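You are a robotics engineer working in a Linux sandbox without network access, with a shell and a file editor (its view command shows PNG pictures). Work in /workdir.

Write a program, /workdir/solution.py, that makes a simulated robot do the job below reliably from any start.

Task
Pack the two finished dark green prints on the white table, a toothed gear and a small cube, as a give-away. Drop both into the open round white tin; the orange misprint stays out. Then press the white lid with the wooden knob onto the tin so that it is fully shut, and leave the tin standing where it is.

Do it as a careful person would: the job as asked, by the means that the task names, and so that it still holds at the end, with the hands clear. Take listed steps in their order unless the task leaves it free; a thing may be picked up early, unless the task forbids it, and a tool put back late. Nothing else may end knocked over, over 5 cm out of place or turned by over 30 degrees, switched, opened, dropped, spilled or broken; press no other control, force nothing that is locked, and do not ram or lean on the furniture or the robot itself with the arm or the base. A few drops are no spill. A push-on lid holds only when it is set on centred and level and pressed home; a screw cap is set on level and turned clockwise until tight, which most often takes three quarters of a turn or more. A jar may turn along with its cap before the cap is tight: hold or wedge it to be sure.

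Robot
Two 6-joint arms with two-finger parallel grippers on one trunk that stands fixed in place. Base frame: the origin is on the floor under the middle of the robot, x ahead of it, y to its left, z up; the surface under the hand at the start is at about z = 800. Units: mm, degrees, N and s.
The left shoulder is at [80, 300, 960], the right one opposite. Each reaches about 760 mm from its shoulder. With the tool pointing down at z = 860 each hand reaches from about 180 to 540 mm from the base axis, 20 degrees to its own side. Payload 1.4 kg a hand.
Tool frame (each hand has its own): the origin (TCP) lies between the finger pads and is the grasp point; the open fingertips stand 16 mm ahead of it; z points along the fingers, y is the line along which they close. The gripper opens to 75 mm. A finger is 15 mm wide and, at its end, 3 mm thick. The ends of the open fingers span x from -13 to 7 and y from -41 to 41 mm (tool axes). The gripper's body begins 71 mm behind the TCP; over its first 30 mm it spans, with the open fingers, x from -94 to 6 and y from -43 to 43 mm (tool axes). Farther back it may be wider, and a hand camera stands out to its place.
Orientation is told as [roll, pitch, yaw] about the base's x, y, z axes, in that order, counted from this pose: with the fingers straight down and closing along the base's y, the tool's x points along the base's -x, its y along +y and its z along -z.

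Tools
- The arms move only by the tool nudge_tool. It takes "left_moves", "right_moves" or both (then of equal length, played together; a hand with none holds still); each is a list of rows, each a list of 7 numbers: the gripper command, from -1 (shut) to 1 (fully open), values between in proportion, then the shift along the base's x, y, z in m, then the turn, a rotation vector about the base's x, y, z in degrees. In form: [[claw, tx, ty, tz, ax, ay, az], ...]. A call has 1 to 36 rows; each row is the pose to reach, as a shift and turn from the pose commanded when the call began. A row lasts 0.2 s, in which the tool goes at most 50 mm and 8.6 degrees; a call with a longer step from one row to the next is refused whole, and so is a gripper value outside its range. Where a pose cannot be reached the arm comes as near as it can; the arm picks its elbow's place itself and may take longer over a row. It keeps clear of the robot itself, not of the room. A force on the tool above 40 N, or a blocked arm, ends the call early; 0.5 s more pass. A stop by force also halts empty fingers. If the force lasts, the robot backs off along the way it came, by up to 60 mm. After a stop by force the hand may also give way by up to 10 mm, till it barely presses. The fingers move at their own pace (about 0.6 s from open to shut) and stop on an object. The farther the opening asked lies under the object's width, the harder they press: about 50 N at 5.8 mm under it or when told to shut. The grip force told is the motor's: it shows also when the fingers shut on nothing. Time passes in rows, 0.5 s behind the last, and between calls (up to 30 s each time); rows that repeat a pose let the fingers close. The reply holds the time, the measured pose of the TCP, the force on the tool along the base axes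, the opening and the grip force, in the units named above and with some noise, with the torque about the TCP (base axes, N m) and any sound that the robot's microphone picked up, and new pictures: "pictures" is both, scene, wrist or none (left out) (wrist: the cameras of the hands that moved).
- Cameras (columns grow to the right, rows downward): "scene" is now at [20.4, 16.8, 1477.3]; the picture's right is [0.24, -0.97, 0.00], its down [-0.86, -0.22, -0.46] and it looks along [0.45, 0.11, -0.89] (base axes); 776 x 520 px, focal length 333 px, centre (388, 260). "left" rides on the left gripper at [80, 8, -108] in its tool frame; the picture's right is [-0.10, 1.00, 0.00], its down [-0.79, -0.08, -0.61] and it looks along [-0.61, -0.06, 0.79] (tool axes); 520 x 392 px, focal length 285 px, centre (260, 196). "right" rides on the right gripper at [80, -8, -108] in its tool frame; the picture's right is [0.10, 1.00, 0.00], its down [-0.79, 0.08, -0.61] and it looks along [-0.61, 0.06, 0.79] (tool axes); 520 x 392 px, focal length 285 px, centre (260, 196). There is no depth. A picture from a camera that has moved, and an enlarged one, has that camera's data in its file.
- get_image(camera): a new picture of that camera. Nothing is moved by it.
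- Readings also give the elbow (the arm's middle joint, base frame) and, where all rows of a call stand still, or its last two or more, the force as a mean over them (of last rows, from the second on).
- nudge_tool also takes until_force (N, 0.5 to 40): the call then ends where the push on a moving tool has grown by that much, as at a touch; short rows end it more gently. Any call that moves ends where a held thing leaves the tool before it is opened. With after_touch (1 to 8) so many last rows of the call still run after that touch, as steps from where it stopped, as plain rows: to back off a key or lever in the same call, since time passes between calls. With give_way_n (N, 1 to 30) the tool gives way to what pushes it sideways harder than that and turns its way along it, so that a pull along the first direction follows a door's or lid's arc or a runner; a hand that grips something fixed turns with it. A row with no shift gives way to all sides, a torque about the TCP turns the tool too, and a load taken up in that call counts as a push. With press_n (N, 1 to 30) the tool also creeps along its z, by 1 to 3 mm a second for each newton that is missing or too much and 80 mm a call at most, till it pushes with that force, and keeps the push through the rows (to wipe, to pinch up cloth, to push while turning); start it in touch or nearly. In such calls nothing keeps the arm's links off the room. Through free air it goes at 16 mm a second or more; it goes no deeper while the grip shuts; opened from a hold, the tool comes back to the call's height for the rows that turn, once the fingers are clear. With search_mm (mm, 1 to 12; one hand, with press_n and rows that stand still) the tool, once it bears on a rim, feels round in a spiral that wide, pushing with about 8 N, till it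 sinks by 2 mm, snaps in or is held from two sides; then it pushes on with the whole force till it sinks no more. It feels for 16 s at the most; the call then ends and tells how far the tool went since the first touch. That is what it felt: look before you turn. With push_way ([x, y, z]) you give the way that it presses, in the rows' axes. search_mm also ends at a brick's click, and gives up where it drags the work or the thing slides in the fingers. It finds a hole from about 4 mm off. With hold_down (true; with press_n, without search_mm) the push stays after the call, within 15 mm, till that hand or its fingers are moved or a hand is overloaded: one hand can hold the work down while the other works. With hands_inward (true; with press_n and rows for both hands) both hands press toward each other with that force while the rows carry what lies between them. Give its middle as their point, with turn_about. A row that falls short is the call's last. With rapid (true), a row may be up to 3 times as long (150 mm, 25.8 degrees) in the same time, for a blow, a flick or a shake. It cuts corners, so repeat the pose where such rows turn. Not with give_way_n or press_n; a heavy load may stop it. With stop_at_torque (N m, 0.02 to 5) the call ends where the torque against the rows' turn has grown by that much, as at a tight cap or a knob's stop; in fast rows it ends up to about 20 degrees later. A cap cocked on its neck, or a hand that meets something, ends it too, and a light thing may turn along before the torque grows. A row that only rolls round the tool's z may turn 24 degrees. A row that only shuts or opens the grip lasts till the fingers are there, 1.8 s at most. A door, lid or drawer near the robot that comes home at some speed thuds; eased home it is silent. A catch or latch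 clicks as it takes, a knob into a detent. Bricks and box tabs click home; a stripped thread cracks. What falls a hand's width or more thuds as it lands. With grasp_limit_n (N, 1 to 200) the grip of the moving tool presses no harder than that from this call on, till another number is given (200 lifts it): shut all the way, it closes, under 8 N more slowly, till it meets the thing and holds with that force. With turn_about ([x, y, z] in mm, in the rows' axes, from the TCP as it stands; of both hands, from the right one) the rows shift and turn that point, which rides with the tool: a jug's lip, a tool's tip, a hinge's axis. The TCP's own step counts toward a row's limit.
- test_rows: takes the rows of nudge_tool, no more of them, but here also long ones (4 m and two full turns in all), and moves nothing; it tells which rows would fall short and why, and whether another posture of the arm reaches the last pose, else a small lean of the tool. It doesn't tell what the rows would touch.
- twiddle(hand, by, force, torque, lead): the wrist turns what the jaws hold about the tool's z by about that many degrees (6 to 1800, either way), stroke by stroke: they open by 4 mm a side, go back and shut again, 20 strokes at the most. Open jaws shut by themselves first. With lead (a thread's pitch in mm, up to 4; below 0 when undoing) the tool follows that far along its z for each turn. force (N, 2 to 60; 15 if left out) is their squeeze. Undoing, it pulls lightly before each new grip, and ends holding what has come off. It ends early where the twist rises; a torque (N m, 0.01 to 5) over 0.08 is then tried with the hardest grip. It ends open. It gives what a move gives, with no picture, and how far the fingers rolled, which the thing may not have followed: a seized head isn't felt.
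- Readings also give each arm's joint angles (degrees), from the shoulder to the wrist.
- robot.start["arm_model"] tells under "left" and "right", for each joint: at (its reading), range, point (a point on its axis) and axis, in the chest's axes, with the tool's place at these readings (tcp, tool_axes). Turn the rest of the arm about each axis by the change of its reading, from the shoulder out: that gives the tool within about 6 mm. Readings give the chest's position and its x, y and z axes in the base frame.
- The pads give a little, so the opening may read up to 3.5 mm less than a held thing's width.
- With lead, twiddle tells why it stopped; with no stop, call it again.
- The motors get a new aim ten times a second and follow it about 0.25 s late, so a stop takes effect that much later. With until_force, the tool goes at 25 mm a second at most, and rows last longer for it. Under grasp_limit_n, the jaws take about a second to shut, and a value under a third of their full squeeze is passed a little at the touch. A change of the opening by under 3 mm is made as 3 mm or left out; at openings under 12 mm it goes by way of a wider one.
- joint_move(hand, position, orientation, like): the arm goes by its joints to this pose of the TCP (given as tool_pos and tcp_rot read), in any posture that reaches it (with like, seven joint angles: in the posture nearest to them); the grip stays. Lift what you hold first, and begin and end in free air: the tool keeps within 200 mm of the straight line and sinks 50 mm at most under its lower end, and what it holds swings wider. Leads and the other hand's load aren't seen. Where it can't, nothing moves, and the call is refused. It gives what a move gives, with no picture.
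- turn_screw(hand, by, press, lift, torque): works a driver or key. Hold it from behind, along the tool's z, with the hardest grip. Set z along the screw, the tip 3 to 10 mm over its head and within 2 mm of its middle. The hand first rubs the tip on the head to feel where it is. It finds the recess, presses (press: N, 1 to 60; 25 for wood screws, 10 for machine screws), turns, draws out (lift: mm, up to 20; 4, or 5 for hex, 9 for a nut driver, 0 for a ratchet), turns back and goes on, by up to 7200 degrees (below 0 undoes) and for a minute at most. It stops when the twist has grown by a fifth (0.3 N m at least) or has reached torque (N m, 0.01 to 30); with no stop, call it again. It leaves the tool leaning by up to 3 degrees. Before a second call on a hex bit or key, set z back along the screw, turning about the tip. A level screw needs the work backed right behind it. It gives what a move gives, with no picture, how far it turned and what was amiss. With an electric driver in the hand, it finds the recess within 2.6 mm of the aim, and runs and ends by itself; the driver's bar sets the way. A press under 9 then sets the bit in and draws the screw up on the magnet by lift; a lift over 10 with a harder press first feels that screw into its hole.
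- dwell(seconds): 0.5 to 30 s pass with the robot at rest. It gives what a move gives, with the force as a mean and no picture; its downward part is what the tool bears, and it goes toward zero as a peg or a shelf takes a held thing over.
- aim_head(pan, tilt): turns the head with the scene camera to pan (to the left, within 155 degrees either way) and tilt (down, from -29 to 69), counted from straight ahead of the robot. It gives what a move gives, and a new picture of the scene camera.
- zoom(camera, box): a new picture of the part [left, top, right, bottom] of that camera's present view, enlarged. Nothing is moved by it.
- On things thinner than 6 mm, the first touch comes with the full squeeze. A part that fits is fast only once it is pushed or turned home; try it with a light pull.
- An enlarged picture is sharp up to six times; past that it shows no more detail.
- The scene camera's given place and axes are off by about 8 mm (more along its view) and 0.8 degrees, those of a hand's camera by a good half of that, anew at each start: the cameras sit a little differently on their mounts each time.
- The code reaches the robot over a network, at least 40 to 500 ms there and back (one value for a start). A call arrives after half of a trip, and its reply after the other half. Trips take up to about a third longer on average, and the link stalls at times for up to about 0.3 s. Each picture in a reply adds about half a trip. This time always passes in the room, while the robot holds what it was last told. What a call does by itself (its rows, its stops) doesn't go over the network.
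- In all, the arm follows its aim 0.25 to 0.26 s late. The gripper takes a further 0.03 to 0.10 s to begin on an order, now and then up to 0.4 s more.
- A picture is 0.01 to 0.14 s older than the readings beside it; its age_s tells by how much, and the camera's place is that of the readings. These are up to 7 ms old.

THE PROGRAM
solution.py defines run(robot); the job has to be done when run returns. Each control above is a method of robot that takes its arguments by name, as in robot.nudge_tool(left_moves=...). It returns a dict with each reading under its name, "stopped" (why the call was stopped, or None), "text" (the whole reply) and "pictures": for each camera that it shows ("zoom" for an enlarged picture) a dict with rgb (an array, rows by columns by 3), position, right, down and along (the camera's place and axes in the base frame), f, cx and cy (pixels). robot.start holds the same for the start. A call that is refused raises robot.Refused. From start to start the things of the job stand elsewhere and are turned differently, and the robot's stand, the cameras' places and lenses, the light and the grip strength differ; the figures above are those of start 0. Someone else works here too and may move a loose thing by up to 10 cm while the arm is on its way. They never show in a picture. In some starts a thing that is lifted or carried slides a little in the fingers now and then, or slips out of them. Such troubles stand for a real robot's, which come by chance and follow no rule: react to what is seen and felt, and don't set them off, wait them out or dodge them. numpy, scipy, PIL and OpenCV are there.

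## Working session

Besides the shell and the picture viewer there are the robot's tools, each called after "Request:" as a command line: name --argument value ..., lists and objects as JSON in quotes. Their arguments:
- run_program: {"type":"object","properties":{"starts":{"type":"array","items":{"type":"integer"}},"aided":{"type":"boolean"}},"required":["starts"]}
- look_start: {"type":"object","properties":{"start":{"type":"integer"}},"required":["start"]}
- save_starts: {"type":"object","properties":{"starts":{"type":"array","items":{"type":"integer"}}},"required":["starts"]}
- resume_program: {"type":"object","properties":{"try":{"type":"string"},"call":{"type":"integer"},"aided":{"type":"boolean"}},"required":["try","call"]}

Start 0 reads:
time: 0.0
left_tool_pos: [399.3, 298.4, 884.7]
left_tcp_rot: [-0.3, -0.5, -0.5]
left_contact_force: [0.3, 0.5, -0.3]
left_torque: [0.0, -0.02, -0.01]
left_gripper_width: 75.0
left_gripper_force: 0.2
left_joint angles: [0.1, 26.8, 0.0, 93.1, 59.6, 89.7, -0.3]
left_elbow: [199.1, 299.9, 1195.9]
right_tool_pos: [396.6, -300.0, 884.3]
right_tcp_rot: [-0.4, 0.1, 0.5]
right_contact_force: [-0.4, -0.1, -0.7]
right_torque: [0.01, 0.02, -0.01]
right_gripper_width: 75.0
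right_gripper_force: 0.0
right_joint angles: [0.3, 26.8, 0.0, 93.4, 59.9, 90.4, -0.2]
right_elbow: [199.1, -298.9, 1195.9]
chest position: [0.0, -0.3, 960.1]
chest axes: [[1.0, 0.0, 0.0], [0.0, 1.0, 0.0], [0.0, 0.0, 1.0]]
head pan, tilt: [14.2, 62.6]
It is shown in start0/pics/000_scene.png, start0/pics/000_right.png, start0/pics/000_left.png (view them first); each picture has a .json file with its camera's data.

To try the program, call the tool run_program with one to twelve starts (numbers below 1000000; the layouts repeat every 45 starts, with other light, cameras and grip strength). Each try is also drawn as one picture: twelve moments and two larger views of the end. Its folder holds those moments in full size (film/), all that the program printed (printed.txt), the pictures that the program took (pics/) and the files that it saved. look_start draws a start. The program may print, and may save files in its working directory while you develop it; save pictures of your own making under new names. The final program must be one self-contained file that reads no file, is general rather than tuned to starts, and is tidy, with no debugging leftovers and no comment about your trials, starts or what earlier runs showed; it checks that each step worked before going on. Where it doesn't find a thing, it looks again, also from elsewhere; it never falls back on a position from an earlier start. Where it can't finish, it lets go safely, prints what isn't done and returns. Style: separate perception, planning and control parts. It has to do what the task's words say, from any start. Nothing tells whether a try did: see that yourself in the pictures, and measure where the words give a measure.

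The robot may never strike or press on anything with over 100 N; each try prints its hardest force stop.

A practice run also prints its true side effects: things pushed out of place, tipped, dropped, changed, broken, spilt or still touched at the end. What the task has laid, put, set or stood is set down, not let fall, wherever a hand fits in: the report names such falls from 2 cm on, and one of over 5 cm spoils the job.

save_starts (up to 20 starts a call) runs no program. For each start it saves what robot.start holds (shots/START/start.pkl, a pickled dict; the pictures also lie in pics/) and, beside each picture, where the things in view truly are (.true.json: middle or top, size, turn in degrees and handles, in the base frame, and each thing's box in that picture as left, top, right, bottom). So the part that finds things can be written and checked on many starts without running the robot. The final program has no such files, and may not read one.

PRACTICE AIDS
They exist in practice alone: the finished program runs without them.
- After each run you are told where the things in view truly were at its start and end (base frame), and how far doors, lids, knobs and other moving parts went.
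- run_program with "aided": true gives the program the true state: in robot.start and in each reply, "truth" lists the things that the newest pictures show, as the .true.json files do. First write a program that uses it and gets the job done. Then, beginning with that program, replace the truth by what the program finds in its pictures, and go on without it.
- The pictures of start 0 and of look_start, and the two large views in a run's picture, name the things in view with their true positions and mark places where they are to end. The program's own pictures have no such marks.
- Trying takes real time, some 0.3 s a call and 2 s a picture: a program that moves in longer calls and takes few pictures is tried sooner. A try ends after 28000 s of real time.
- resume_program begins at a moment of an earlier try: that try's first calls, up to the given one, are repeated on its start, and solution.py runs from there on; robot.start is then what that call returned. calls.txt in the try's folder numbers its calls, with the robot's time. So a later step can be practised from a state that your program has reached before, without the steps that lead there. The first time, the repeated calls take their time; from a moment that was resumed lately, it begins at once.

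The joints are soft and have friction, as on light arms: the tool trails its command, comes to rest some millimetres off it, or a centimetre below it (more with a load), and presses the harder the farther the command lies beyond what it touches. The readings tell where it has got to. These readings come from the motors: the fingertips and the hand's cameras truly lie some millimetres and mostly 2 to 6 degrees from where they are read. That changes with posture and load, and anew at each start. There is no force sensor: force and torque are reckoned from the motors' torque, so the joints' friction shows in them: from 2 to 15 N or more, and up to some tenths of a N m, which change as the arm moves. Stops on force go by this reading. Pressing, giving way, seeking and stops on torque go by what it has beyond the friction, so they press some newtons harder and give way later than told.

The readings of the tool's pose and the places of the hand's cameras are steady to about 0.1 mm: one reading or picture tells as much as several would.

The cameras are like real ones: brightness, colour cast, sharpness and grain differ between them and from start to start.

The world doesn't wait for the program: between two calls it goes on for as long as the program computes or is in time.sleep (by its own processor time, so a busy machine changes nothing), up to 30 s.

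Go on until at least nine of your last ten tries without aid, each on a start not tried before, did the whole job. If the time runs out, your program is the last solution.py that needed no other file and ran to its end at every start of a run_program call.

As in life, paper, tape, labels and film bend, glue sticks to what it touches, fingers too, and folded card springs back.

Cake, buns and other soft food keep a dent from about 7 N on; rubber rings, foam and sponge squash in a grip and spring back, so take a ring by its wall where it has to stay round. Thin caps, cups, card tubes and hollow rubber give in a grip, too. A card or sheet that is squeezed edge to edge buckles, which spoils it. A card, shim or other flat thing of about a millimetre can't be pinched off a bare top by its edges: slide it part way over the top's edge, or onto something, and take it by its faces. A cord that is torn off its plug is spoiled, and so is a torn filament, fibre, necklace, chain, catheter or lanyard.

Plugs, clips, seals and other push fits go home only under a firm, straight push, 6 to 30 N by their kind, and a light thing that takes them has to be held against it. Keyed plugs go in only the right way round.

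```bash
cd /workdir; ls -laR . | head -50; cat start0/pics/*.json; nproc; python3 -V; pip list 2>/dev/null | head -50
```

```text
.:
total 16
drwxr-xr-x  4 agent agent 4096 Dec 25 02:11 .
drwxr-xr-x 22 root  root  4096 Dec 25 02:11 ..
drwxr-xr-x  2 agent agent 4096 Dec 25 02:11 pics
drwxr-xr-x  3 agent agent 4096 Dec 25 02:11 start0

./pics:
total 8
drwxr-xr-x 2 agent agent 4096 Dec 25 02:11 .
drwxr-xr-x 4 agent agent 4096 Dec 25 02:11 ..

./start0:
total 12
drwxr-xr-x 3 agent agent 4096 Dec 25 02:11 .
drwxr-xr-x 4 agent agent 4096 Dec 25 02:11 ..
drwxr-xr-x 2 agent agent 4096 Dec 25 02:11 pics

./start0/pics:
total 1024
drwxr-xr-x 2 agent agent   4096 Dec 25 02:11 .
drwxr-xr-x 3 agent agent   4096 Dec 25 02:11 ..
-rw-r--r-- 1 agent agent    197 Jan  1  1970 000_left.json
-rw-r--r-- 1 agent agent 289225 Jan  1  1970 000_left.png
-rw-r--r-- 1 agent agent    196 Jan  1  1970 000_right.json
-rw-r--r-- 1 agent agent 208825 Jan  1  1970 000_right.png
-rw-r--r-- 1 agent agent    193 Jan  1  1970 000_scene.json
-rw-r--r-- 1 agent agent 525827 Jan  1  1970 000_scene.png
{"position": [318.7, 308.0, 991.8], "right": [0.1052, 0.9944, -0.0062], "down": [0.7813, -0.0788, 0.6192], "along": [0.6152, -0.0699, -0.7852], "f": 284.7, "cx": 260.0, "cy": 196.0, "age_s": 0.119}{"position": [316.8, -308.4, 991.6], "right": [-0.1066, 0.9942, -0.0076], "down": [0.7871, 0.089, 0.6103], "along": [0.6075, 0.0591, -0.7921], "f": 284.7, "cx": 260.0, "cy": 196.0, "age_s": 0.124}{"position": [20.4, 16.8, 1477.3], "right": [0.245, -0.9695, 0.0], "down": [-0.8605, -0.2174, -0.4607], "along": [0.4467, 0.1129, -0.8876], "f": 332.6, "cx": 388.0, "cy": 260.0, "age_s": 0.132}2
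Python 3.13.15
```

View /workdir/start0/pics/000_scene.png

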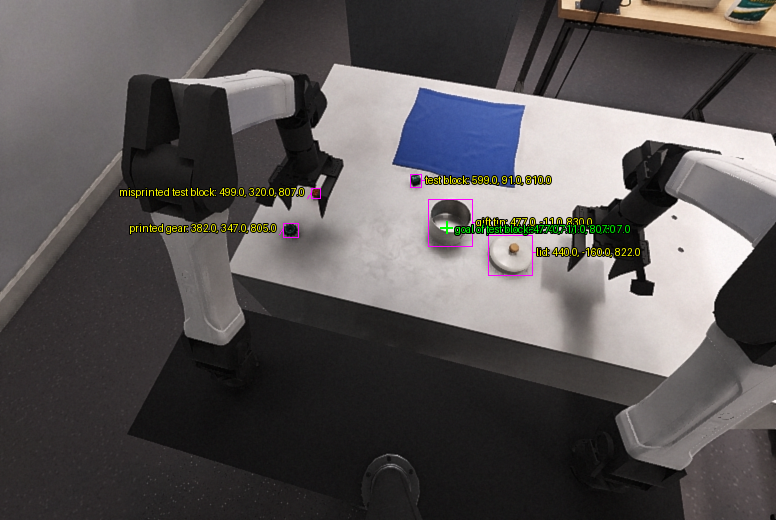

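View /workdir/start0/pics/000_right.png

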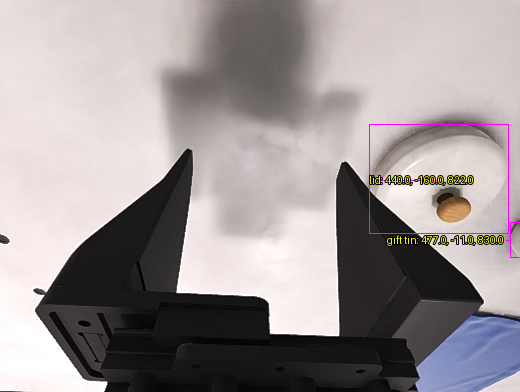

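View /workdir/start0/pics/000_left.png

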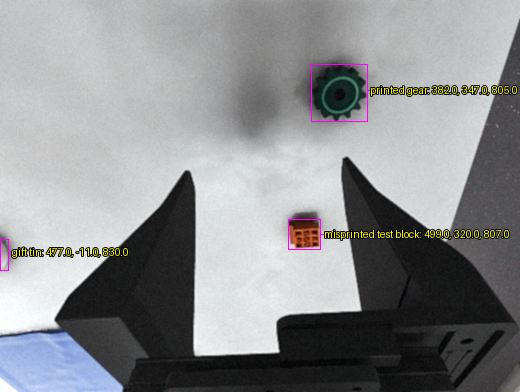

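Request:
save_starts --starts '[0,1,2,3,4,5,6,7,8,9,10,11,12,13,14,15,16,17,18,19]'

```text
shots/0: start.pkl, pics/000_scene.true.json, pics/000_right.true.json, pics/000_left.true.json
shots/1: start.pkl, pics/000_scene.true.json, pics/000_right.true.json, pics/000_left.true.json
shots/2: start.pkl, pics/000_scene.true.json, pics/000_right.true.json, pics/000_left.true.json
shots/3: start.pkl, pics/000_scene.true.json, pics/000_right.true.json, pics/000_left.true.json
shots/4: start.pkl, pics/000_scene.true.json, pics/000_right.true.json, pics/000_left.true.json
shots/5: start.pkl, pics/000_scene.true.json, pics/000_right.true.json, pics/000_left.true.json
shots/6: start.pkl, pics/000_scene.true.json, pics/000_right.true.json, pics/000_left.true.json
shots/7: start.pkl, pics/000_scene.true.json, pics/000_right.true.json, pics/000_left.true.json
shots/8: start.pkl, pics/000_scene.true.json, pics/000_right.true.json, pics/000_left.true.json
shots/9: start.pkl, pics/000_scene.true.json, pics/000_right.true.json, pics/000_left.true.json
shots/10: start.pkl, pics/000_scene.true.json, pics/000_right.true.json, pics/000_left.true.json
shots/11: start.pkl, pics/000_scene.true.json, pics/000_right.true.json, pics/000_left.true.json
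shots/12: start.pkl, pics/000_scene.true.json, pics/000_right.true.json, pics/000_left.true.json
shots/13: start.pkl, pics/000_scene.true.json, pics/000_right.true.json, pics/000_left.true.json
shots/14: start.pkl, pics/000_scene.true.json, pics/000_right.true.json, pics/000_left.true.json
shots/15: start.pkl, pics/000_scene.true.json, pics/000_right.true.json, pics/000_left.true.json
shots/16: start.pkl, pics/000_scene.true.json, pics/000_right.true.json, pics/000_left.true.json
shots/17: start.pkl, pics/000_scene.true.json, pics/000_right.true.json, pics/000_left.true.json
shots/18: start.pkl, pics/000_scene.true.json, pics/000_right.true.json, pics/000_left.true.json
shots/19: start.pkl, pics/000_scene.true.json, pics/000_right.true.json, pics/000_left.true.json
```

```bash
cd /workdir; ls -R shots | head -40; cat shots/0/pics/*.true.json; python3 -c "
import pickle
d=pickle.load(open('shots/0/start.pkl','rb'))
for k,v in d.items():
    if k=='pictures':
        for c,p in v.items(): print(c,{a:(b.shape if hasattr(b,'shape') and b.ndim>1 else b) for a,b in p.items()})
    else: print(k,':',v)
"; python3 -c "import cv2,scipy,numpy;print(cv2.__version__,scipy.__version__,numpy.__version__)"; python3 -c "import matplotlib; print(matplotlib.__version__)"; free -g
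```

```text
shots:
0
1
10
11
12
13
14
15
16
17
18
19
2
3
4
5
6
7
8
9

shots/0:
pics
start.pkl

shots/0/pics:
000_left.json
000_left.png
000_left.true.json
000_right.json
000_right.png
000_right.true.json
000_scene.json
000_scene.png
000_scene.true.json

shots/1:
pics
start.pkl
{"time_s": 0.0, "things": [{"name": "printed gear", "centre": [382.0, 347.0, 805.0], "size": [33.0, 31.0, 11.0], "yaw": 19.0, "tilt": 0, "foot_top_z": [800.0, 811.0], "box": [311, 64, 367, 121]}, {"name": "gift tin", "centre": [477.0, -11.0, 830.0], "size": [91.0, 91.0, 60.0], "yaw": -15.0, "tilt": 0, "foot_top_z": [800.0, 860.0], "box": [0, 239, 8, 270]}, {"name": "test block", "centre": [599.0, 91.0, 810.0], "size": [22.0, 22.0, 20.0], "yaw": 126.0, "tilt": 0, "foot_top_z": [800.0, 820.0]}, {"name": "misprinted test block", "centre": [499.0, 320.0, 807.0], "size": [26.0, 24.0, 15.0], "yaw": 90.0, "tilt": 0, "foot_top_z": [800.0, 815.0], "box": [288, 219, 320, 249]}, {"name": "lid", "centre": [440.0, -160.0, 822.0], "size": [96.0, 96.0, 44.0], "yaw": 90.0, "tilt": 0, "foot_top_z": [800.0, 844.0], "handles": [[440.0, -160.0, 839.0]]}]}{"time_s": 0.0, "things": [{"name": "printed gear", "centre": [382.0, 347.0, 805.0], "size": [33.0, 31.0, 11.0], "yaw": 19.0, "tilt": 0, "foot_top_z": [800.0, 811.0]}, {"name": "gift tin", "centre": [477.0, -11.0, 830.0], "size": [91.0, 91.0, 60.0], "yaw": -15.0, "tilt": 0, "foot_top_z": [800.0, 860.0], "box": [510, 222, 520, 257]}, {"name": "test block", "centre": [599.0, 91.0, 810.0], "size": [22.0, 22.0, 20.0], "yaw": 126.0, "tilt": 0, "foot_top_z": [800.0, 820.0]}, {"name": "misprinted test block", "centre": [499.0, 320.0, 807.0], "size": [26.0, 24.0, 15.0], "yaw": 90.0, "tilt": 0, "foot_top_z": [800.0, 815.0]}, {"name": "lid", "centre": [440.0, -160.0, 822.0], "size":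 [96.0, 96.0, 44.0], "yaw": 90.0, "tilt": 0, "foot_top_z": [800.0, 844.0], "handles": [[440.0, -160.0, 839.0]], "box": [369, 124, 508, 233]}]}{"time_s": 0.0, "things": [{"name": "printed gear", "centre": [382.0, 347.0, 805.0], "size": [33.0, 31.0, 11.0], "yaw": 19.0, "tilt": 0, "foot_top_z": [800.0, 811.0], "box": [283, 223, 298, 237]}, {"name": "gift tin", "centre": [477.0, -11.0, 830.0], "size": [91.0, 91.0, 60.0], "yaw": -15.0, "tilt": 0, "foot_top_z": [800.0, 860.0], "box": [428, 199, 472, 246]}, {"name": "test block", "centre": [599.0, 91.0, 810.0], "size": [22.0, 22.0, 20.0], "yaw": 126.0, "tilt": 0, "foot_top_z": [800.0, 820.0], "box": [410, 174, 421, 187]}, {"name": "misprinted test block", "centre": [499.0, 320.0, 807.0], "size": [26.0, 24.0, 15.0], "yaw": 90.0, "tilt": 0, "foot_top_z": [800.0, 815.0], "box": [311, 188, 320, 198]}, {"name": "lid", "centre": [440.0, -160.0, 822.0], "size": [96.0, 96.0, 44.0], "yaw": 90.0, "tilt": 0, "foot_top_z": [800.0, 844.0], "handles": [[440.0, -160.0, 839.0]], "box": [488, 235, 532, 275]}]}stopped : None
text : time: 0.0
left_tool_pos: [399.3, 298.4, 884.7]
left_tcp_rot: [-0.3, -0.5, -0.5]
left_contact_force: [0.3, 0.5, -0.3]
left_torque: [0.0, -0.02, -0.01]
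left_gripper_width: 75.0
left_gripper_force: 0.2
left_joint angles: [0.1, 26.8, 0.0, 93.1, 59.6, 89.7, -0.3]
left_elbow: [199.1, 299.9, 1195.9]
right_tool_pos: [396.6, -300.0, 884.3]
right_tcp_rot: [-0.4, 0.1, 0.5]
right_contact_force: [-0.4, -0.1, -0.7]
right_torque: [0.01, 0.02, -0.01]
right_gripper_width: 75.0
right_gripper_force: 0.0
right_joint angles: [0.3, 26.8, 0.0, 93.4, 59.9, 90.4, -0.2]
right_elbow: [199.1, -298.9, 1195.9]
chest position: [0.0, -0.3, 960.1]
chest axes: [[1.0, 0.0, 0.0], [0.0, 1.0, 0.0], [0.0, 0.0, 1.0]]
head pan, tilt: [14.2, 62.6]
time : 0.0
left_tool_pos : [399.3, 298.4, 884.7]
left_tcp_rot : [-0.3, -0.5, -0.5]
left_contact_force : [0.3, 0.5, -0.3]
left_torque : [0.0, -0.02, -0.01]
left_gripper_width : 75.0
left_gripper_force : 0.2
left_joint angles : [0.1, 26.8, 0.0, 93.1, 59.6, 89.7, -0.3]
left_elbow : [199.1, 299.9, 1195.9]
right_tool_pos : [396.6, -300.0, 884.3]
right_tcp_rot : [-0.4, 0.1, 0.5]
right_contact_force : [-0.4, -0.1, -0.7]
right_torque : [0.01, 0.02, -0.01]
right_gripper_width : 75.0
right_gripper_force : 0.0
right_joint angles : [0.3, 26.8, 0.0, 93.4, 59.9, 90.4, -0.2]
right_elbow : [199.1, -298.9, 1195.9]
chest position : [0.0, -0.3, 960.1]
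chest axes : [[1.0, 0.0, 0.0], [0.0, 1.0, 0.0], [0.0, 0.0, 1.0]]
head pan, tilt : [14.2, 62.6]
scene {'position': array([  20.4,   16.8, 1477.3]), 'right': array([ 0.245 , -0.9695,  0.    ]), 'down': array([-0.8605, -0.2174, -0.4607]), 'along': array([ 0.4467,  0.1129, -0.8876]), 'f': 332.6, 'cx': 388.0, 'cy': 260.0, 'age_s': 0.132, 'rgb': (520, 776, 3)}
right {'position': array([ 316.8, -308.4,  991.6]), 'right': array([-0.1066,  0.9942, -0.0076]), 'down': array([0.7871, 0.089 , 0.6103]), 'along': array([ 0.6075,  0.0591, -0.7921]), 'f': 284.7, 'cx': 260.0, 'cy': 196.0, 'age_s': 0.124, 'rgb': (392, 520, 3)}
left {'position': array([318.7, 308. , 991.8]), 'right': array([ 0.1052,  0.9944, -0.0062]), 'down': array([ 0.7813, -0.0788,  0.6192]), 'along': array([ 0.6152, -0.0699, -0.7852]), 'f': 284.7, 'cx': 260.0, 'cy': 196.0, 'age_s': 0.119, 'rgb': (392, 520, 3)}
arm_model : {'left': {'at': [0.13, 26.79, 0.0, 93.14, 59.6, 89.68, -0.33], 'range': [[-148.0, 173.0], [-88.0, 118.0], [0.0, 0.0], [2.0, 175.0], [-88.0, 88.0], [2.0, 178.0], [-118.0, 118.0]], 'point': [[60.0, 300.0, -40.9], [80.0, 299.9, 0.0], [80.0, 299.9, 0.0], [199.0, 299.7, 235.7], [441.2, 299.1, 165.4], [481.4, 299.0, 91.8], [442.1, 298.9, 56.1]], 'axis': [[0.0, 0.0, -1.0], [0.0023, 1.0, 0.0], [0.0, 0.0, 0.0], [0.0023, 1.0, 0.0], [0.0023, 1.0, 0.0], [1.0, -0.0023, 0.0082], [-0.0082, 0.0057, 1.0]], 'slides': [False, False, False, False, False, False, False], 'tcp': [399.2, 298.5, -75.2], 'tool_axes': [[-0.9999, 0.008, -0.0082], [0.008, 1.0, -0.0056], [0.0082, -0.0057, -1.0]]}, 'right': {'at': [0.26, 26.78, 0.0, 93.41, 59.89, 90.38, -0.24], 'range': [[-148.0, 173.0], [-88.0, 118.0], [0.0, 0.0], [2.0, 175.0], [-88.0, 88.0], [2.0, 178.0], [-118.0, 118.0]], 'point': [[60.0, -300.0, -40.9], [80.0, -299.9, 0.0], [80.0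, -299.9, 0.0], [198.9, -299.3, 235.7], [440.9, -298.2, 164.4], [480.3, -298.1, 90.3], [440.7, -298.5, 55.1]], 'axis': [[0.0, 0.0, 1.0], [-0.0046, 1.0, 0.0], [0.0, 0.0, 0.0], [-0.0046, 1.0, 0.0], [-0.0046, 1.0, 0.0], [-1.0, -0.0046, 0.0013], [-0.0013, -0.0067, -1.0]], 'slides': [False, False, False, False, False, False, False], 'tcp': [396.6, -299.8, -75.9], 'tool_axes': [[-1.0, -0.0087, 0.0013], [-0.0088, 0.9999, -0.0066], [-0.0013, -0.0067, -1.0]]}}
4.12.0 1.16.1 2.3.5
               total        used        free      shared  buff/cache   available
Mem:               3           0           3           0           0           3
Swap:              0           0           0Traceback (most recent call last):
  File "<string>", line 1, in <module>
    import matplotlib; print(matplotlib.__version__)
    ^^^^^^^^^^^^^^^^^
ModuleNotFoundError: No module named 'matplotlib'
```

Request:
save_starts --starts '[20,21,22,23,24,25,26,27,28,29,30,31,32,33,34,35,36,37,38,39]'

```text
shots/20: start.pkl, pics/000_scene.true.json, pics/000_right.true.json, pics/000_left.true.json
shots/21: start.pkl, pics/000_scene.true.json, pics/000_right.true.json, pics/000_left.true.json
shots/22: start.pkl, pics/000_scene.true.json, pics/000_right.true.json, pics/000_left.true.json
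shots/23: start.pkl, pics/000_scene.true.json, pics/000_right.true.json, pics/000_left.true.json
shots/24: start.pkl, pics/000_scene.true.json, pics/000_right.true.json, pics/000_left.true.json
shots/25: start.pkl, pics/000_scene.true.json, pics/000_right.true.json, pics/000_left.true.json
shots/26: start.pkl, pics/000_scene.true.json, pics/000_right.true.json, pics/000_left.true.json
shots/27: start.pkl, pics/000_scene.true.json, pics/000_right.true.json, pics/000_left.true.json
shots/28: start.pkl, pics/000_scene.true.json, pics/000_right.true.json, pics/000_left.true.json
shots/29: start.pkl, pics/000_scene.true.json, pics/000_right.true.json, pics/000_left.true.json
shots/30: start.pkl, pics/000_scene.true.json, pics/000_right.true.json, pics/000_left.true.json
shots/31: start.pkl, pics/000_scene.true.json, pics/000_right.true.json, pics/000_left.true.json
shots/32: start.pkl, pics/000_scene.true.json, pics/000_right.true.json, pics/000_left.true.json
shots/33: start.pkl, pics/000_scene.true.json, pics/000_right.true.json, pics/000_left.true.json
shots/34: start.pkl, pics/000_scene.true.json, pics/000_right.true.json, pics/000_left.true.json
shots/35: start.pkl, pics/000_scene.true.json, pics/000_right.true.json, pics/000_left.true.json
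shots/36: start.pkl, pics/000_scene.true.json, pics/000_right.true.json, pics/000_left.true.json
shots/37: start.pkl, pics/000_scene.true.json, pics/000_right.true.json, pics/000_left.true.json
shots/38: start.pkl, pics/000_scene.true.json, pics/000_right.true.json, pics/000_left.true.json
shots/39: start.pkl, pics/000_scene.true.json, pics/000_right.true.json, pics/000_left.true.json
```

Request:
save_starts --starts '[40,41,42,43,44,45,46,47,48,49,50,51,52,53,54,55,56,57,58,59]'

```text
shots/40: start.pkl, pics/000_scene.true.json, pics/000_right.true.json, pics/000_left.true.json
shots/41: start.pkl, pics/000_scene.true.json, pics/000_right.true.json, pics/000_left.true.json
shots/42: start.pkl, pics/000_scene.true.json, pics/000_right.true.json, pics/000_left.true.json
shots/43: start.pkl, pics/000_scene.true.json, pics/000_right.true.json, pics/000_left.true.json
shots/44: start.pkl, pics/000_scene.true.json, pics/000_right.true.json, pics/000_left.true.json
shots/45: start.pkl, pics/000_scene.true.json, pics/000_right.true.json, pics/000_left.true.json
shots/46: start.pkl, pics/000_scene.true.json, pics/000_right.true.json, pics/000_left.true.json
shots/47: start.pkl, pics/000_scene.true.json, pics/000_right.true.json, pics/000_left.true.json
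shots/48: start.pkl, pics/000_scene.true.json, pics/000_right.true.json, pics/000_left.true.json
shots/49: start.pkl, pics/000_scene.true.json, pics/000_right.true.json, pics/000_left.true.json
shots/50: start.pkl, pics/000_scene.true.json, pics/000_right.true.json, pics/000_left.true.json
shots/51: start.pkl, pics/000_scene.true.json, pics/000_right.true.json, pics/000_left.true.json
shots/52: start.pkl, pics/000_scene.true.json, pics/000_right.true.json, pics/000_left.true.json
shots/53: start.pkl, pics/000_scene.true.json, pics/000_right.true.json, pics/000_left.true.json
shots/54: start.pkl, pics/000_scene.true.json, pics/000_right.true.json, pics/000_left.true.json
shots/55: start.pkl, pics/000_scene.true.json, pics/000_right.true.json, pics/000_left.true.json
shots/56: start.pkl, pics/000_scene.true.json, pics/000_right.true.json, pics/000_left.true.json
shots/57: start.pkl, pics/000_scene.true.json, pics/000_right.true.json, pics/000_left.true.json
shots/58: start.pkl, pics/000_scene.true.json, pics/000_right.true.json, pics/000_left.true.json
shots/59: start.pkl, pics/000_scene.true.json, pics/000_right.true.json, pics/000_left.true.json
```

```bash
cd /workdir; mkdir -p dev; cat > dev/tab.py <<'E'
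import json,pickle,sys,os
for s in sorted(map(int,os.listdir('shots'))):
    d=pickle.load(open(f'shots/{s}/start.pkl','rb'))
    t=json.load(open(f'shots/{s}/pics/000_scene.true.json'))['things']
    print(s,d['head pan, tilt'],d['left_tool_pos'],d['right_tool_pos'],d['chest position'],d['pictures']['scene']['f'],d['pictures']['left']['f'])
    print('    ',' | '.join(f"{x['name'][:9]} {[int(v) for v in x['centre']]} {[int(v) for v in x['size']]} {int(x['yaw'])}{'' if 'box' in x else ' NOBOX'}" for x in t))
E
python3 dev/tab.py
```

```text
0 [14.2, 62.6] [399.3, 298.4, 884.7] [396.6, -300.0, 884.3] [0.0, -0.3, 960.1] 332.6 284.7
     printed g [382, 347, 805] [33, 31, 11] 19 | gift tin [477, -11, 830] [91, 91, 60] -15 | test bloc [599, 91, 810] [22, 22, 20] 126 | misprinte [499, 320, 807] [26, 24, 15] 90 | lid [440, -160, 822] [96, 96, 44] 90
1 [-10.1, 65.5] [397.3, 301.6, 885.3] [395.7, -299.6, 884.5] [0.1, 0.0, 960.2] 374.9 284.7
     printed g [441, 254, 805] [33, 31, 11] 98 | gift tin [462, 47, 830] [91, 91, 60] 177 | test bloc [604, 112, 810] [22, 22, 20] 91 | misprinte [499, 222, 807] [26, 24, 15] 90 | lid [440, -160, 822] [96, 96, 44] 90
2 [-5.2, 62.3] [398.5, 301.0, 884.9] [397.1, -302.7, 884.5] [-0.1, -0.1, 960.1] 391.0 284.7
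     printed g [359, 95, 805] [33, 31, 11] -154 | gift tin [475, 38, 830] [91, 91, 60] 91 | test bloc [501, 112, 810] [22, 22, 20] -137 | misprinte [422, 262, 807] [26, 24, 15] 90 | lid [490, -160, 822] [96, 96, 44] 90
3 [-9.5, 57.7] [397.5, 300.4, 885.8] [397.7, -299.8, 884.8] [-0.1, -0.0, 959.9] 379.7 284.7
     printed g [500, 166, 805] [33, 31, 11] 98 | gift tin [613, -118, 830] [91, 91, 60] 120 | test bloc [631, 37, 810] [22, 22, 20] -6 | lid [490, -210, 822] [96, 96, 44] 90 | misprinte [549, 160, 807] [26, 24, 15] 90
4 [-20.1, 60.7] [393.6, 300.9, 890.3] [398.3, -299.6, 884.3] [-0.0, 0.1, 960.1] 400.4 284.7
     printed g [454, 134, 805] [33, 31, 11] -106 | gift tin [478, -71, 830] [91, 91, 60] -4 | test bloc [573, 74, 810] [22, 22, 20] 107 | misprinte [492, 212, 807] [26, 24, 15] 90 | lid [590, -210, 822] [96, 96, 44] 90
5 [-22.7, 68.8] [398.8, 302.8, 885.5] [397.2, -302.5, 884.9] [0.1, -0.2, 960.0] 391.3 284.7
     printed g [314, 71, 805] [33, 31, 11] 107 | gift tin [431, 7, 830] [91, 91, 60] 158 | test bloc [514, 20, 810] [22, 22, 20] 177 | misprinte [499, 212, 807] [26, 24, 15] 90 | lid [440, -160, 822] [96, 96, 44] 90
6 [0.3, 63.0] [394.0, 302.3, 890.9] [397.6, -299.3, 884.8] [-0.1, -0.0, 959.9] 292.4 284.7
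     printed g [438, 110, 805] [33, 31, 11] -152 | gift tin [422, -84, 830] [91, 91, 60] 10 | test bloc [563, 11, 810] [22, 22, 20] -23 | misprinte [440, 262, 807] [26, 24, 15] 90 | lid [540, -160, 822] [96, 96, 44] 90
7 [-0.8, 65.6] [396.5, 297.7, 884.5] [393.6, -299.8, 883.9] [0.1, -0.0, 960.0] 362.0 284.7
     printed g [370, 341, 805] [33, 31, 11] -124 | gift tin [447, 59, 830] [91, 91, 60] 155 | test bloc [590, 202, 810] [22, 22, 20] -121 | lid [490, -160, 822] [96, 96, 44] 90
8 [15.4, 41.2] [396.5, 297.8, 885.3] [398.0, -299.6, 884.6] [0.1, 0.0, 960.0] 306.8 284.7
     printed g [586, 73, 805] [33, 31, 11] 153 | gift tin [542, -20, 830] [91, 91, 60] -73 | test bloc [634, 224, 810] [22, 22, 20] -59 | misprinte [529, 262, 807] [26, 24, 15] 90 | lid [440, -160, 822] [96, 96, 44] 90
9 [19.4, 60.3] [394.4, 300.0, 891.1] [394.3, -299.7, 884.7] [0.2, -0.1, 960.0] 320.8 284.7
     printed g [437, 131, 805] [33, 31, 11] 133 | gift tin [450, -20, 830] [91, 91, 60] 17 | test bloc [448, 76, 810] [22, 22, 20] -67 | misprinte [483, 262, 807] [26, 24, 15] 90 | lid [540, -160, 822] [96, 96, 44] 90
10 [19.7, 60.2] [398.4, 303.2, 885.8] [397.8, -300.3, 884.6] [-0.1, -0.1, 960.0] 382.5 284.7
     printed g [422, 191, 805] [33, 31, 11] -61 | gift tin [372, 52, 830] [91, 91, 60] 87 | test bloc [453, 123, 810] [22, 22, 20] -98 | misprinte [372, 262, 807] [26, 24, 15] 90 | lid [490, -160, 822] [96, 96, 44] 90
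11 [-7.3, 51.4] [399.2, 298.2, 885.2] [397.5, -300.6, 884.5] [-0.0, -0.2, 960.1] 399.8 284.7
     printed g [308, 224, 805] [33, 31, 11] -124 | gift tin [387, 59, 830] [91, 91, 60] -143 | test bloc [680, 236, 810] [22, 22, 20] -128 | misprinte [499, 304, 807] [26, 24, 15] 90 | lid [440, -160, 822] [96, 96, 44] 90
12 [18.3, 56.3] [397.0, 300.1, 884.9] [397.4, -299.5, 884.2] [0.1, 0.0, 960.0] 358.6 284.7
     printed g [493, 228, 805] [33, 31, 11] 121 | gift tin [438, 44, 830] [91, 91, 60] 92 | test bloc [595, 85, 810] [22, 22, 20] -146 | lid [540, -160, 822] [96, 96, 44] 90 | misprinte [599, 340, 807] [26, 24, 15] 90 NOBOX
13 [-0.7, 60.7] [397.3, 300.9, 885.7] [398.3, -300.7, 884.8] [0.1, -0.1, 960.1] 333.8 284.7
     printed g [642, 140, 805] [33, 31, 11] 150 | gift tin [442, 49, 830] [91, 91, 60] -63 | test bloc [719, 63, 810] [22, 22, 20] -7 | misprinte [567, 212, 807] [26, 24, 15] 90 | lid [590, -210, 822] [96, 96, 44] 90
14 [-4.2, 45.8] [398.8, 300.7, 884.6] [396.5, -300.9, 884.2] [-0.2, -0.1, 960.0] 296.9 284.7
     printed g [494, 85, 805] [33, 31, 11] -47 | gift tin [627, -58, 830] [91, 91, 60] -102 | test bloc [601, 165, 810] [22, 22, 20] 29 | lid [490, -160, 822] [96, 96, 44] 90 | misprinte [595, 262, 807] [26, 24, 15] 90
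15 [6.3, 45.0] [399.2, 299.3, 885.4] [396.7, -301.0, 884.4] [-0.1, -0.2, 959.9] 289.6 284.7
     printed g [396, 197, 805] [33, 31, 11] -71 | gift tin [483, 97, 830] [91, 91, 60] -121 | test bloc [509, 246, 810] [22, 22, 20] 84 | misprinte [499, 326, 807] [26, 24, 15] 90 | lid [440, -160, 822] [96, 96, 44] 90
16 [15.8, 57.3] [397.8, 302.8, 887.9] [395.0, -303.3, 885.4] [-0.1, -0.2, 960.0] 343.7 284.7
     printed g [415, 241, 805] [33, 31, 11] -148 | gift tin [543, -39, 830] [91, 91, 60] 8 | test bloc [635, 32, 810] [22, 22, 20] -128 | misprinte [514, 262, 807] [26, 24, 15] 90 | lid [490, -160, 822] [96, 96, 44] 90
17 [-11.2, 54.2] [398.1, 303.1, 885.6] [397.3, -300.9, 884.5] [0.0, 0.0, 959.9] 365.8 284.7
     printed g [572, 264, 805] [33, 31, 11] -84 | gift tin [402, 96, 830] [91, 91, 60] 96 | test bloc [484, 195, 810] [22, 22, 20] 48 | misprinte [499, 345, 807] [26, 24, 15] 90 | lid [440, -160, 822] [96, 96, 44] 90
18 [3.0, 57.9] [398.0, 300.9, 885.1] [395.7, -299.5, 884.7] [-0.0, -0.0, 960.1] 364.7 284.7
     printed g [393, 243, 805] [33, 31, 11] 142 | gift tin [388, -19, 830] [91, 91, 60] 97 | test bloc [303, 92, 810] [22, 22, 20] -129 | misprinte [321, 262, 807] [26, 24, 15] 90 | lid [440, -160, 822] [96, 96, 44] 90
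19 [-13.3, 59.5] [397.8, 302.9, 885.4] [398.0, -303.1, 884.5] [0.0, -0.1, 959.9] 355.6 284.7
     printed g [571, 208, 805] [33, 31, 11] 16 | gift tin [404, -8, 830] [91, 91, 60] -99 | test bloc [571, 74, 810] [22, 22, 20] -167 | misprinte [499, 324, 807] [26, 24, 15] 90 | lid [440, -160, 822] [96, 96, 44] 90
20 [-12.4, 51.4] [398.0, 303.1, 885.9] [397.9, -303.2, 884.8] [-0.0, 0.1, 960.1] 328.2 284.7
     printed g [522, 209, 805] [33, 31, 11] -33 | gift tin [473, -17, 830] [91, 91, 60] 140 | test bloc [472, 158, 810] [22, 22, 20] 82 | misprinte [466, 262, 807] [26, 24, 15] 90 | lid [540, -160, 822] [96, 96, 44] 90
21 [-0.1, 57.5] [397.8, 302.6, 886.1] [397.9, -299.8, 884.9] [0.0, -0.0, 960.1] 321.1 284.7
     printed g [639, 277, 805] [33, 31, 11] -70 | gift tin [364, 76, 830] [91, 91, 60] -50 | test bloc [643, 165, 810] [22, 22, 20] 25 | misprinte [549, 325, 807] [26, 24, 15] 90 NOBOX | lid [490, -160, 822] [96, 96, 44] 90
22 [13.1, 64.9] [397.3, 300.6, 884.9] [396.8, -300.6, 884.2] [-0.2, 0.0, 960.0] 332.7 284.7
     printed g [495, 227, 805] [33, 31, 11] -11 | gift tin [356, -132, 830] [91, 91, 60] 102 | test bloc [503, 28, 810] [22, 22, 20] 96 | misprinte [427, 262, 807] [26, 24, 15] 90 | lid [490, -160, 822] [96, 96, 44] 90
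23 [22.3, 60.7] [396.6, 299.9, 885.5] [397.3, -300.6, 884.7] [0.1, 0.2, 959.9] 304.8 284.7
     printed g [323, 273, 805] [33, 31, 11] 143 | gift tin [538, 27, 830] [91, 91, 60] -24 | test bloc [352, 150, 810] [22, 22, 20] -118 | misprinte [450, 262, 807] [26, 24, 15] 90 | lid [440, -160, 822] [96, 96, 44] 90
24 [15.5, 64.2] [398.5, 302.0, 885.1] [393.6, -299.8, 884.4] [-0.0, 0.1, 960.0] 364.1 284.7
     printed g [522, 180, 805] [33, 31, 11] 136 | gift tin [384, 139, 830] [91, 91, 60] 110 | test bloc [465, 233, 810] [22, 22, 20] 78 | lid [440, -210, 822] [96, 96, 44] 90 | misprinte [499, 351, 807] [26, 24, 15] 90
25 [-10.5, 60.5] [397.4, 300.4, 884.8] [396.0, -303.0, 884.5] [0.1, 0.0, 960.2] 385.8 284.7
     printed g [536, 168, 805] [33, 31, 11] 90 | gift tin [452, 30, 830] [91, 91, 60] 149 | test bloc [621, 174, 810] [22, 22, 20] 150 | misprinte [549, 304, 807] [26, 24, 15] 90 | lid [490, -160, 822] [96, 96, 44] 90
26 [-4.5, 59.8] [397.4, 302.7, 885.4] [393.5, -302.7, 884.7] [-0.1, -0.2, 960.0] 317.6 284.7
     printed g [457, 112, 805] [33, 31, 11] -170 | gift tin [472, -61, 830] [91, 91, 60] -16 | test bloc [485, 35, 810] [22, 22, 20] -122 | misprinte [484, 212, 807] [26, 24, 15] 90 | lid [590, -210, 822] [96, 96, 44] 90
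27 [11.6, 51.6] [399.9, 300.8, 885.2] [397.6, -302.3, 884.4] [-0.0, -0.1, 959.9] 332.5 284.7
     printed g [568, 211, 805] [33, 31, 11] -71 | gift tin [430, 106, 830] [91, 91, 60] 32 | test bloc [639, 125, 810] [22, 22, 20] 26 | lid [440, -260, 822] [96, 96, 44] 90 | misprinte [499, 266, 807] [26, 24, 15] 90
28 [22.6, 44.5] [396.5, 298.5, 887.3] [396.0, -299.3, 886.1] [-0.2, 0.0, 960.1] 306.4 284.7
     printed g [406, 274, 805] [33, 31, 11] 61 | gift tin [528, 59, 830] [91, 91, 60] -166 | test bloc [595, 182, 810] [22, 22, 20] -111 | misprinte [499, 365, 807] [26, 24, 15] 90 NOBOX | lid [440, -160, 822] [96, 96, 44] 90
29 [14.1, 63.9] [396.0, 302.8, 888.0] [398.6, -303.0, 884.7] [-0.1, 0.2, 959.8] 306.4 284.7
     printed g [453, 39, 805] [33, 31, 11] -97 | gift tin [447, -152, 830] [91, 91, 60] -124 | test bloc [513, 55, 810] [22, 22, 20] 153 | misprinte [485, 212, 807] [26, 24, 15] 90 | lid [590, -210, 822] [96, 96, 44] 90
30 [22.0, 63.7] [253.5, 597.9, 882.5] [398.0, -300.2, 884.9] [0.1, -0.1, 959.8] 352.0 284.7
     printed g [463, 291, 805] [33, 31, 11] 118 | gift tin [416, 153, 830] [91, 91, 60] -21 | test bloc [516, 214, 810] [22, 22, 20] -55 | lid [440, -160, 822] [96, 96, 44] 90 | misprinte [499, 372, 807] [26, 24, 15] 90
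31 [-18.3, 53.8] [398.0, 303.2, 884.8] [398.9, -300.0, 884.5] [0.1, -0.0, 960.0] 299.5 284.7
     printed g [431, 141, 805] [33, 31, 11] 8 | gift tin [364, -136, 830] [91, 91, 60] 11 | test bloc [610, 149, 810] [22, 22, 20] 67 | misprinte [435, 212, 807] [26, 24, 15] 90 | lid [490, -210, 822] [96, 96, 44] 90
32 [-24.7, 51.9] [396.8, 297.3, 884.7] [397.7, -299.4, 884.6] [-0.1, -0.1, 960.0] 294.7 284.7
     printed g [366, 27, 805] [33, 31, 11] 95 | gift tin [312, -116, 830] [91, 91, 60] 15 | test bloc [513, 35, 810] [22, 22, 20] -30 | misprinte [384, 262, 807] [26, 24, 15] 90 | lid [440, -160, 822] [96, 96, 44] 90
33 [-4.4, 49.2] [397.5, 300.1, 885.8] [397.9, -298.0, 884.7] [0.0, -0.0, 960.1] 391.4 284.7
     printed g [351, 231, 805] [33, 31, 11] -161 | gift tin [460, 161, 830] [91, 91, 60] -119 | test bloc [549, 216, 810] [22, 22, 20] 80 | misprinte [499, 371, 807] [26, 24, 15] 90 | lid [440, -160, 822] [96, 96, 44] 90
34 [-7.6, 54.0] [398.5, 299.8, 886.1] [397.3, -302.6, 884.8] [0.1, 0.0, 960.1] 306.6 284.7
     printed g [444, 58, 805] [33, 31, 11] -76 | gift tin [314, -192, 830] [91, 91, 60] 12 | test bloc [497, 29, 810] [22, 22, 20] -25 | misprinte [361, 212, 807] [26, 24, 15] 90 | lid [440, -210, 822] [96, 96, 44] 90
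35 [1.4, 47.7] [397.5, 300.4, 885.9] [398.4, -300.5, 884.6] [-0.0, -0.0, 960.0] 330.8 284.7
     printed g [382, 62, 805] [33, 31, 11] 18 | gift tin [423, -51, 830] [91, 91, 60] 0 | test bloc [464, 165, 810] [22, 22, 20] -27 | misprinte [485, 262, 807] [26, 24, 15] 90 | lid [540, -160, 822] [96, 96, 44] 90
36 [-10.8, 54.8] [398.2, 301.1, 885.2] [398.0, -300.9, 884.8] [-0.1, -0.1, 959.8] 399.7 284.7
     printed g [375, 183, 805] [33, 31, 11] -86 | gift tin [457, 60, 830] [91, 91, 60] -62 | test bloc [627, 124, 810] [22, 22, 20] 111 | lid [440, -260, 822] [96, 96, 44] 90 | misprinte [499, 291, 807] [26, 24, 15] 90
37 [13.0, 53.7] [279.5, 579.3, 887.6] [398.1, -299.9, 884.9] [0.0, 0.1, 960.0] 322.0 284.7
     printed g [481, 357, 805] [33, 31, 11] 109 | gift tin [453, 33, 830] [91, 91, 60] -84 | test bloc [632, 302, 810] [22, 22, 20] -17 | lid [490, -160, 822] [96, 96, 44] 90 | misprinte [549, 333, 807] [26, 24, 15] 90
38 [3.7, 58.6] [398.2, 301.5, 888.5] [397.7, -299.7, 884.0] [0.0, 0.3, 959.9] 401.8 284.7
     printed g [358, 178, 805] [33, 31, 11] -58 | gift tin [485, 4, 830] [91, 91, 60] 83 | test bloc [514, 137, 810] [22, 22, 20] -37 | misprinte [432, 262, 807] [26, 24, 15] 90 | lid [440, -160, 822] [96, 96, 44] 90
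39 [1.6, 57.6] [397.5, 301.3, 884.7] [398.4, -301.2, 883.9] [-0.1, -0.2, 960.0] 346.8 284.7
     printed g [360, 101, 805] [33, 31, 11] -40 | gift tin [411, -54, 830] [91, 91, 60] -85 | test bloc [457, 70, 810] [22, 22, 20] -125 | misprinte [386, 212, 807] [26, 24, 15] 90 | lid [490, -210, 822] [96, 96, 44] 90
40 [12.1, 54.7] [397.7, 301.1, 884.5] [397.6, -302.3, 884.5] [0.0, -0.0, 960.0] 336.5 284.7
     printed g [401, 235, 805] [33, 31, 11] 121 | gift tin [468, 76, 830] [91, 91, 60] -89 | test bloc [633, 281, 810] [22, 22, 20] -180 | lid [440, -160, 822] [96, 96, 44] 90 | misprinte [547, 262, 807] [26, 24, 15] 90
41 [-20.8, 67.5] [396.1, 302.9, 886.5] [398.4, -303.4, 884.8] [0.0, -0.0, 959.9] 301.3 284.7
     printed g [405, 112, 805] [33, 31, 11] 28 | gift tin [529, -13, 830] [91, 91, 60] -57 | test bloc [607, 115, 810] [22, 22, 20] -161 | misprinte [549, 296, 807] [26, 24, 15] 90 | lid [490, -160, 822] [96, 96, 44] 90
42 [-20.2, 57.0] [396.7, 302.5, 884.8] [398.4, -300.0, 884.5] [-0.0, -0.1, 960.0] 365.8 284.7
     printed g [313, 72, 805] [33, 31, 11] 80 | gift tin [402, -63, 830] [91, 91, 60] 5 | test bloc [518, 104, 810] [22, 22, 20] -47 | lid [440, -210, 822] [96, 96, 44] 90 | misprinte [332, 212, 807] [26, 24, 15] 90
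43 [-4.6, 60.6] [396.2, 302.6, 885.2] [397.9, -302.6, 884.6] [-0.0, 0.3, 960.0] 317.3 284.7
     printed g [402, 226, 805] [33, 31, 11] -129 | gift tin [615, 173, 830] [91, 91, 60] 16 | test bloc [571, 271, 810] [22, 22, 20] -17 | lid [490, -160, 822] [96, 96, 44] 90 | misprinte [549, 374, 807] [26, 24, 15] 90 NOBOX
44 [-18.6, 58.5] [397.2, 300.6, 885.5] [394.0, -302.8, 884.8] [-0.0, -0.0, 960.0] 332.7 284.7
     printed g [545, 139, 805] [33, 31, 11] 53 | gift tin [442, -8, 830] [91, 91, 60] 154 | test bloc [605, 46, 810] [22, 22, 20] -62 | misprinte [515, 262, 807] [26, 24, 15] 90 | lid [540, -160, 822] [96, 96, 44] 90
45 [18.0, 52.1] [399.5, 298.8, 885.3] [397.3, -300.6, 884.6] [-0.1, -0.2, 959.8] 371.2 284.7
     printed g [382, 347, 805] [33, 31, 11] 19 | gift tin [477, -11, 830] [91, 91, 60] -15 | test bloc [599, 91, 810] [22, 22, 20] 126 | misprinte [499, 320, 807] [26, 24, 15] 90 | lid [440, -160, 822] [96, 96, 44] 90
46 [7.1, 64.6] [397.6, 301.2, 885.6] [396.7, -300.7, 884.7] [-0.1, -0.0, 959.7] 337.8 284.7
     printed g [441, 254, 805] [33, 31, 11] 98 | gift tin [462, 47, 830] [91, 91, 60] 177 | test bloc [604, 112, 810] [22, 22, 20] 91 | misprinte [499, 222, 807] [26, 24, 15] 90 | lid [440, -160, 822] [96, 96, 44] 90
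47 [-1.3, 66.4] [398.8, 299.5, 884.7] [397.6, -301.2, 884.5] [-0.1, -0.2, 959.9] 334.5 284.7
     printed g [359, 95, 805] [33, 31, 11] -154 | gift tin [475, 38, 830] [91, 91, 60] 91 | test bloc [501, 112, 810] [22, 22, 20] -137 | misprinte [422, 262, 807] [26, 24, 15] 90 | lid [490, -160, 822] [96, 96, 44] 90
48 [-14.8, 52.7] [397.3, 302.1, 886.1] [397.6, -302.7, 884.7] [0.1, 0.0, 960.1] 295.2 284.7
     printed g [500, 166, 805] [33, 31, 11] 98 | gift tin [613, -118, 830] [91, 91, 60] 120 | test bloc [631, 37, 810] [22, 22, 20] -6 | lid [490, -210, 822] [96, 96, 44] 90 | misprinte [549, 160, 807] [26, 24, 15] 90
49 [-0.4, 48.9] [393.6, 303.1, 889.6] [398.1, -302.9, 884.6] [-0.1, 0.1, 960.0] 393.5 284.7
     printed g [454, 134, 805] [33, 31, 11] -106 | gift tin [478, -71, 830] [91, 91, 60] -4 | test bloc [573, 74, 810] [22, 22, 20] 107 | misprinte [492, 212, 807] [26, 24, 15] 90 | lid [590, -210, 822] [96, 96, 44] 90
50 [-27.6, 58.8] [398.8, 301.3, 885.7] [397.4, -301.2, 884.8] [0.1, -0.0, 959.9] 363.8 284.7
     printed g [314, 71, 805] [33, 31, 11] 107 | gift tin [431, 7, 830] [91, 91, 60] 158 | test bloc [514, 20, 810] [22, 22, 20] 177 | misprinte [499, 212, 807] [26, 24, 15] 90 | lid [440, -160, 822] [96, 96, 44] 90
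51 [17.2, 57.2] [394.0, 301.9, 890.4] [397.5, -299.4, 884.6] [-0.1, -0.1, 960.0] 321.2 284.7
     printed g [438, 110, 805] [33, 31, 11] -152 | gift tin [422, -84, 830] [91, 91, 60] 10 | test bloc [563, 11, 810] [22, 22, 20] -23 | misprinte [440, 262, 807] [26, 24, 15] 90 | lid [540, -160, 822] [96, 96, 44] 90
52 [5.6, 66.3] [396.8, 301.5, 884.0] [393.5, -301.3, 884.5] [0.0, -0.0, 960.1] 290.0 284.7
     printed g [370, 341, 805] [33, 31, 11] -124 | gift tin [447, 59, 830] [91, 91, 60] 155 | test bloc [590, 202, 810] [22, 22, 20] -121 | lid [490, -160, 822] [96, 96, 44] 90
53 [-17.6, 56.8] [396.7, 303.4, 885.8] [397.6, -302.8, 884.7] [0.1, -0.0, 960.1] 324.1 284.7
     printed g [586, 73, 805] [33, 31, 11] 153 | gift tin [542, -20, 830] [91, 91, 60] -73 | test bloc [634, 224, 810] [22, 22, 20] -59 | misprinte [529, 262, 807] [26, 24, 15] 90 | lid [440, -160, 822] [96, 96, 44] 90
54 [-7.5, 59.6] [394.2, 300.7, 891.1] [393.7, -302.8, 884.8] [0.1, -0.1, 959.8] 289.3 284.7
     printed g [437, 131, 805] [33, 31, 11] 133 | gift tin [450, -20, 830] [91, 91, 60] 17 | test bloc [448, 76, 810] [22, 22, 20] -67 | misprinte [483, 262, 807] [26, 24, 15] 90 | lid [540, -160, 822] [96, 96, 44] 90
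55 [21.9, 49.4] [398.4, 300.2, 885.5] [397.3, -300.1, 884.5] [0.0, -0.2, 959.9] 289.5 284.7
     printed g [422, 191, 805] [33, 31, 11] -61 | gift tin [372, 52, 830] [91, 91, 60] 87 | test bloc [453, 123, 810] [22, 22, 20] -98 | misprinte [372, 262, 807] [26, 24, 15] 90 | lid [490, -160, 822] [96, 96, 44] 90
56 [17.3, 48.8] [399.4, 300.0, 884.5] [397.2, -299.8, 884.6] [0.0, 0.0, 960.0] 327.6 284.7
     printed g [308, 224, 805] [33, 31, 11] -124 | gift tin [387, 59, 830] [91, 91, 60] -143 | test bloc [680, 236, 810] [22, 22, 20] -128 | misprinte [499, 304, 807] [26, 24, 15] 90 NOBOX | lid [440, -160, 822] [96, 96, 44] 90
57 [20.1, 64.6] [396.8, 299.3, 884.6] [397.6, -300.6, 884.5] [0.1, -0.0, 960.0] 301.7 284.7
     printed g [493, 228, 805] [33, 31, 11] 121 | gift tin [438, 44, 830] [91, 91, 60] 92 | test bloc [595, 85, 810] [22, 22, 20] -146 | lid [540, -160, 822] [96, 96, 44] 90 | misprinte [599, 340, 807] [26, 24, 15] 90 NOBOX
58 [4.1, 52.8] [397.5, 303.3, 886.2] [397.7, -302.9, 884.8] [-0.0, -0.0, 960.1] 295.4 284.7
     printed g [642, 140, 805] [33, 31, 11] 150 | gift tin [442, 49, 830] [91, 91, 60] -63 | test bloc [719, 63, 810] [22, 22, 20] -7 | misprinte [567, 212, 807] [26, 24, 15] 90 | lid [590, -210, 822] [96, 96, 44] 90
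59 [6.8, 46.2] [398.6, 300.6, 884.8] [396.6, -300.8, 884.3] [0.0, 0.1, 959.9] 373.2 284.7
     printed g [494, 85, 805] [33, 31, 11] -47 | gift tin [627, -58, 830] [91, 91, 60] -102 | test bloc [601, 165, 810] [22, 22, 20] 29 | lid [490, -160, 822] [96, 96, 44] 90 | misprinte [595, 262, 807] [26, 24, 15] 90
```

```bash
cd /workdir; cat > dev/mont.py <<'E'
import pickle,cv2,numpy as np,sys
def mont(ims,cols,name,w=None):
    h0,w0=ims[0].shape[:2]
    if w: ims=[cv2.resize(i,(w,int(h0*w/w0)),interpolation=cv2.INTER_AREA) for i in ims]
    while len(ims)%cols: ims.append(np.zeros_like(ims[0]))
    cv2.imwrite(name,np.vstack([np.hstack(ims[i:i+cols]) for i in range(0,len(ims),cols)])[:,:,::-1])
if __name__=='__main__':
    for k in range(3):
        ims=[]
        for s in range(k*15+1,k*15+13):
            d=pickle.load(open(f'shots/{s}/start.pkl','rb'))
            im=d['pictures']['scene']['rgb'].copy()
            cv2.putText(im,str(s),(10,40),0,1.2,(255,255,0),2)
            ims.append(im)
        mont(ims,3,f'dev/m{k}.png',600)
E
python3 dev/mont.py
```

```text
(no output)
```

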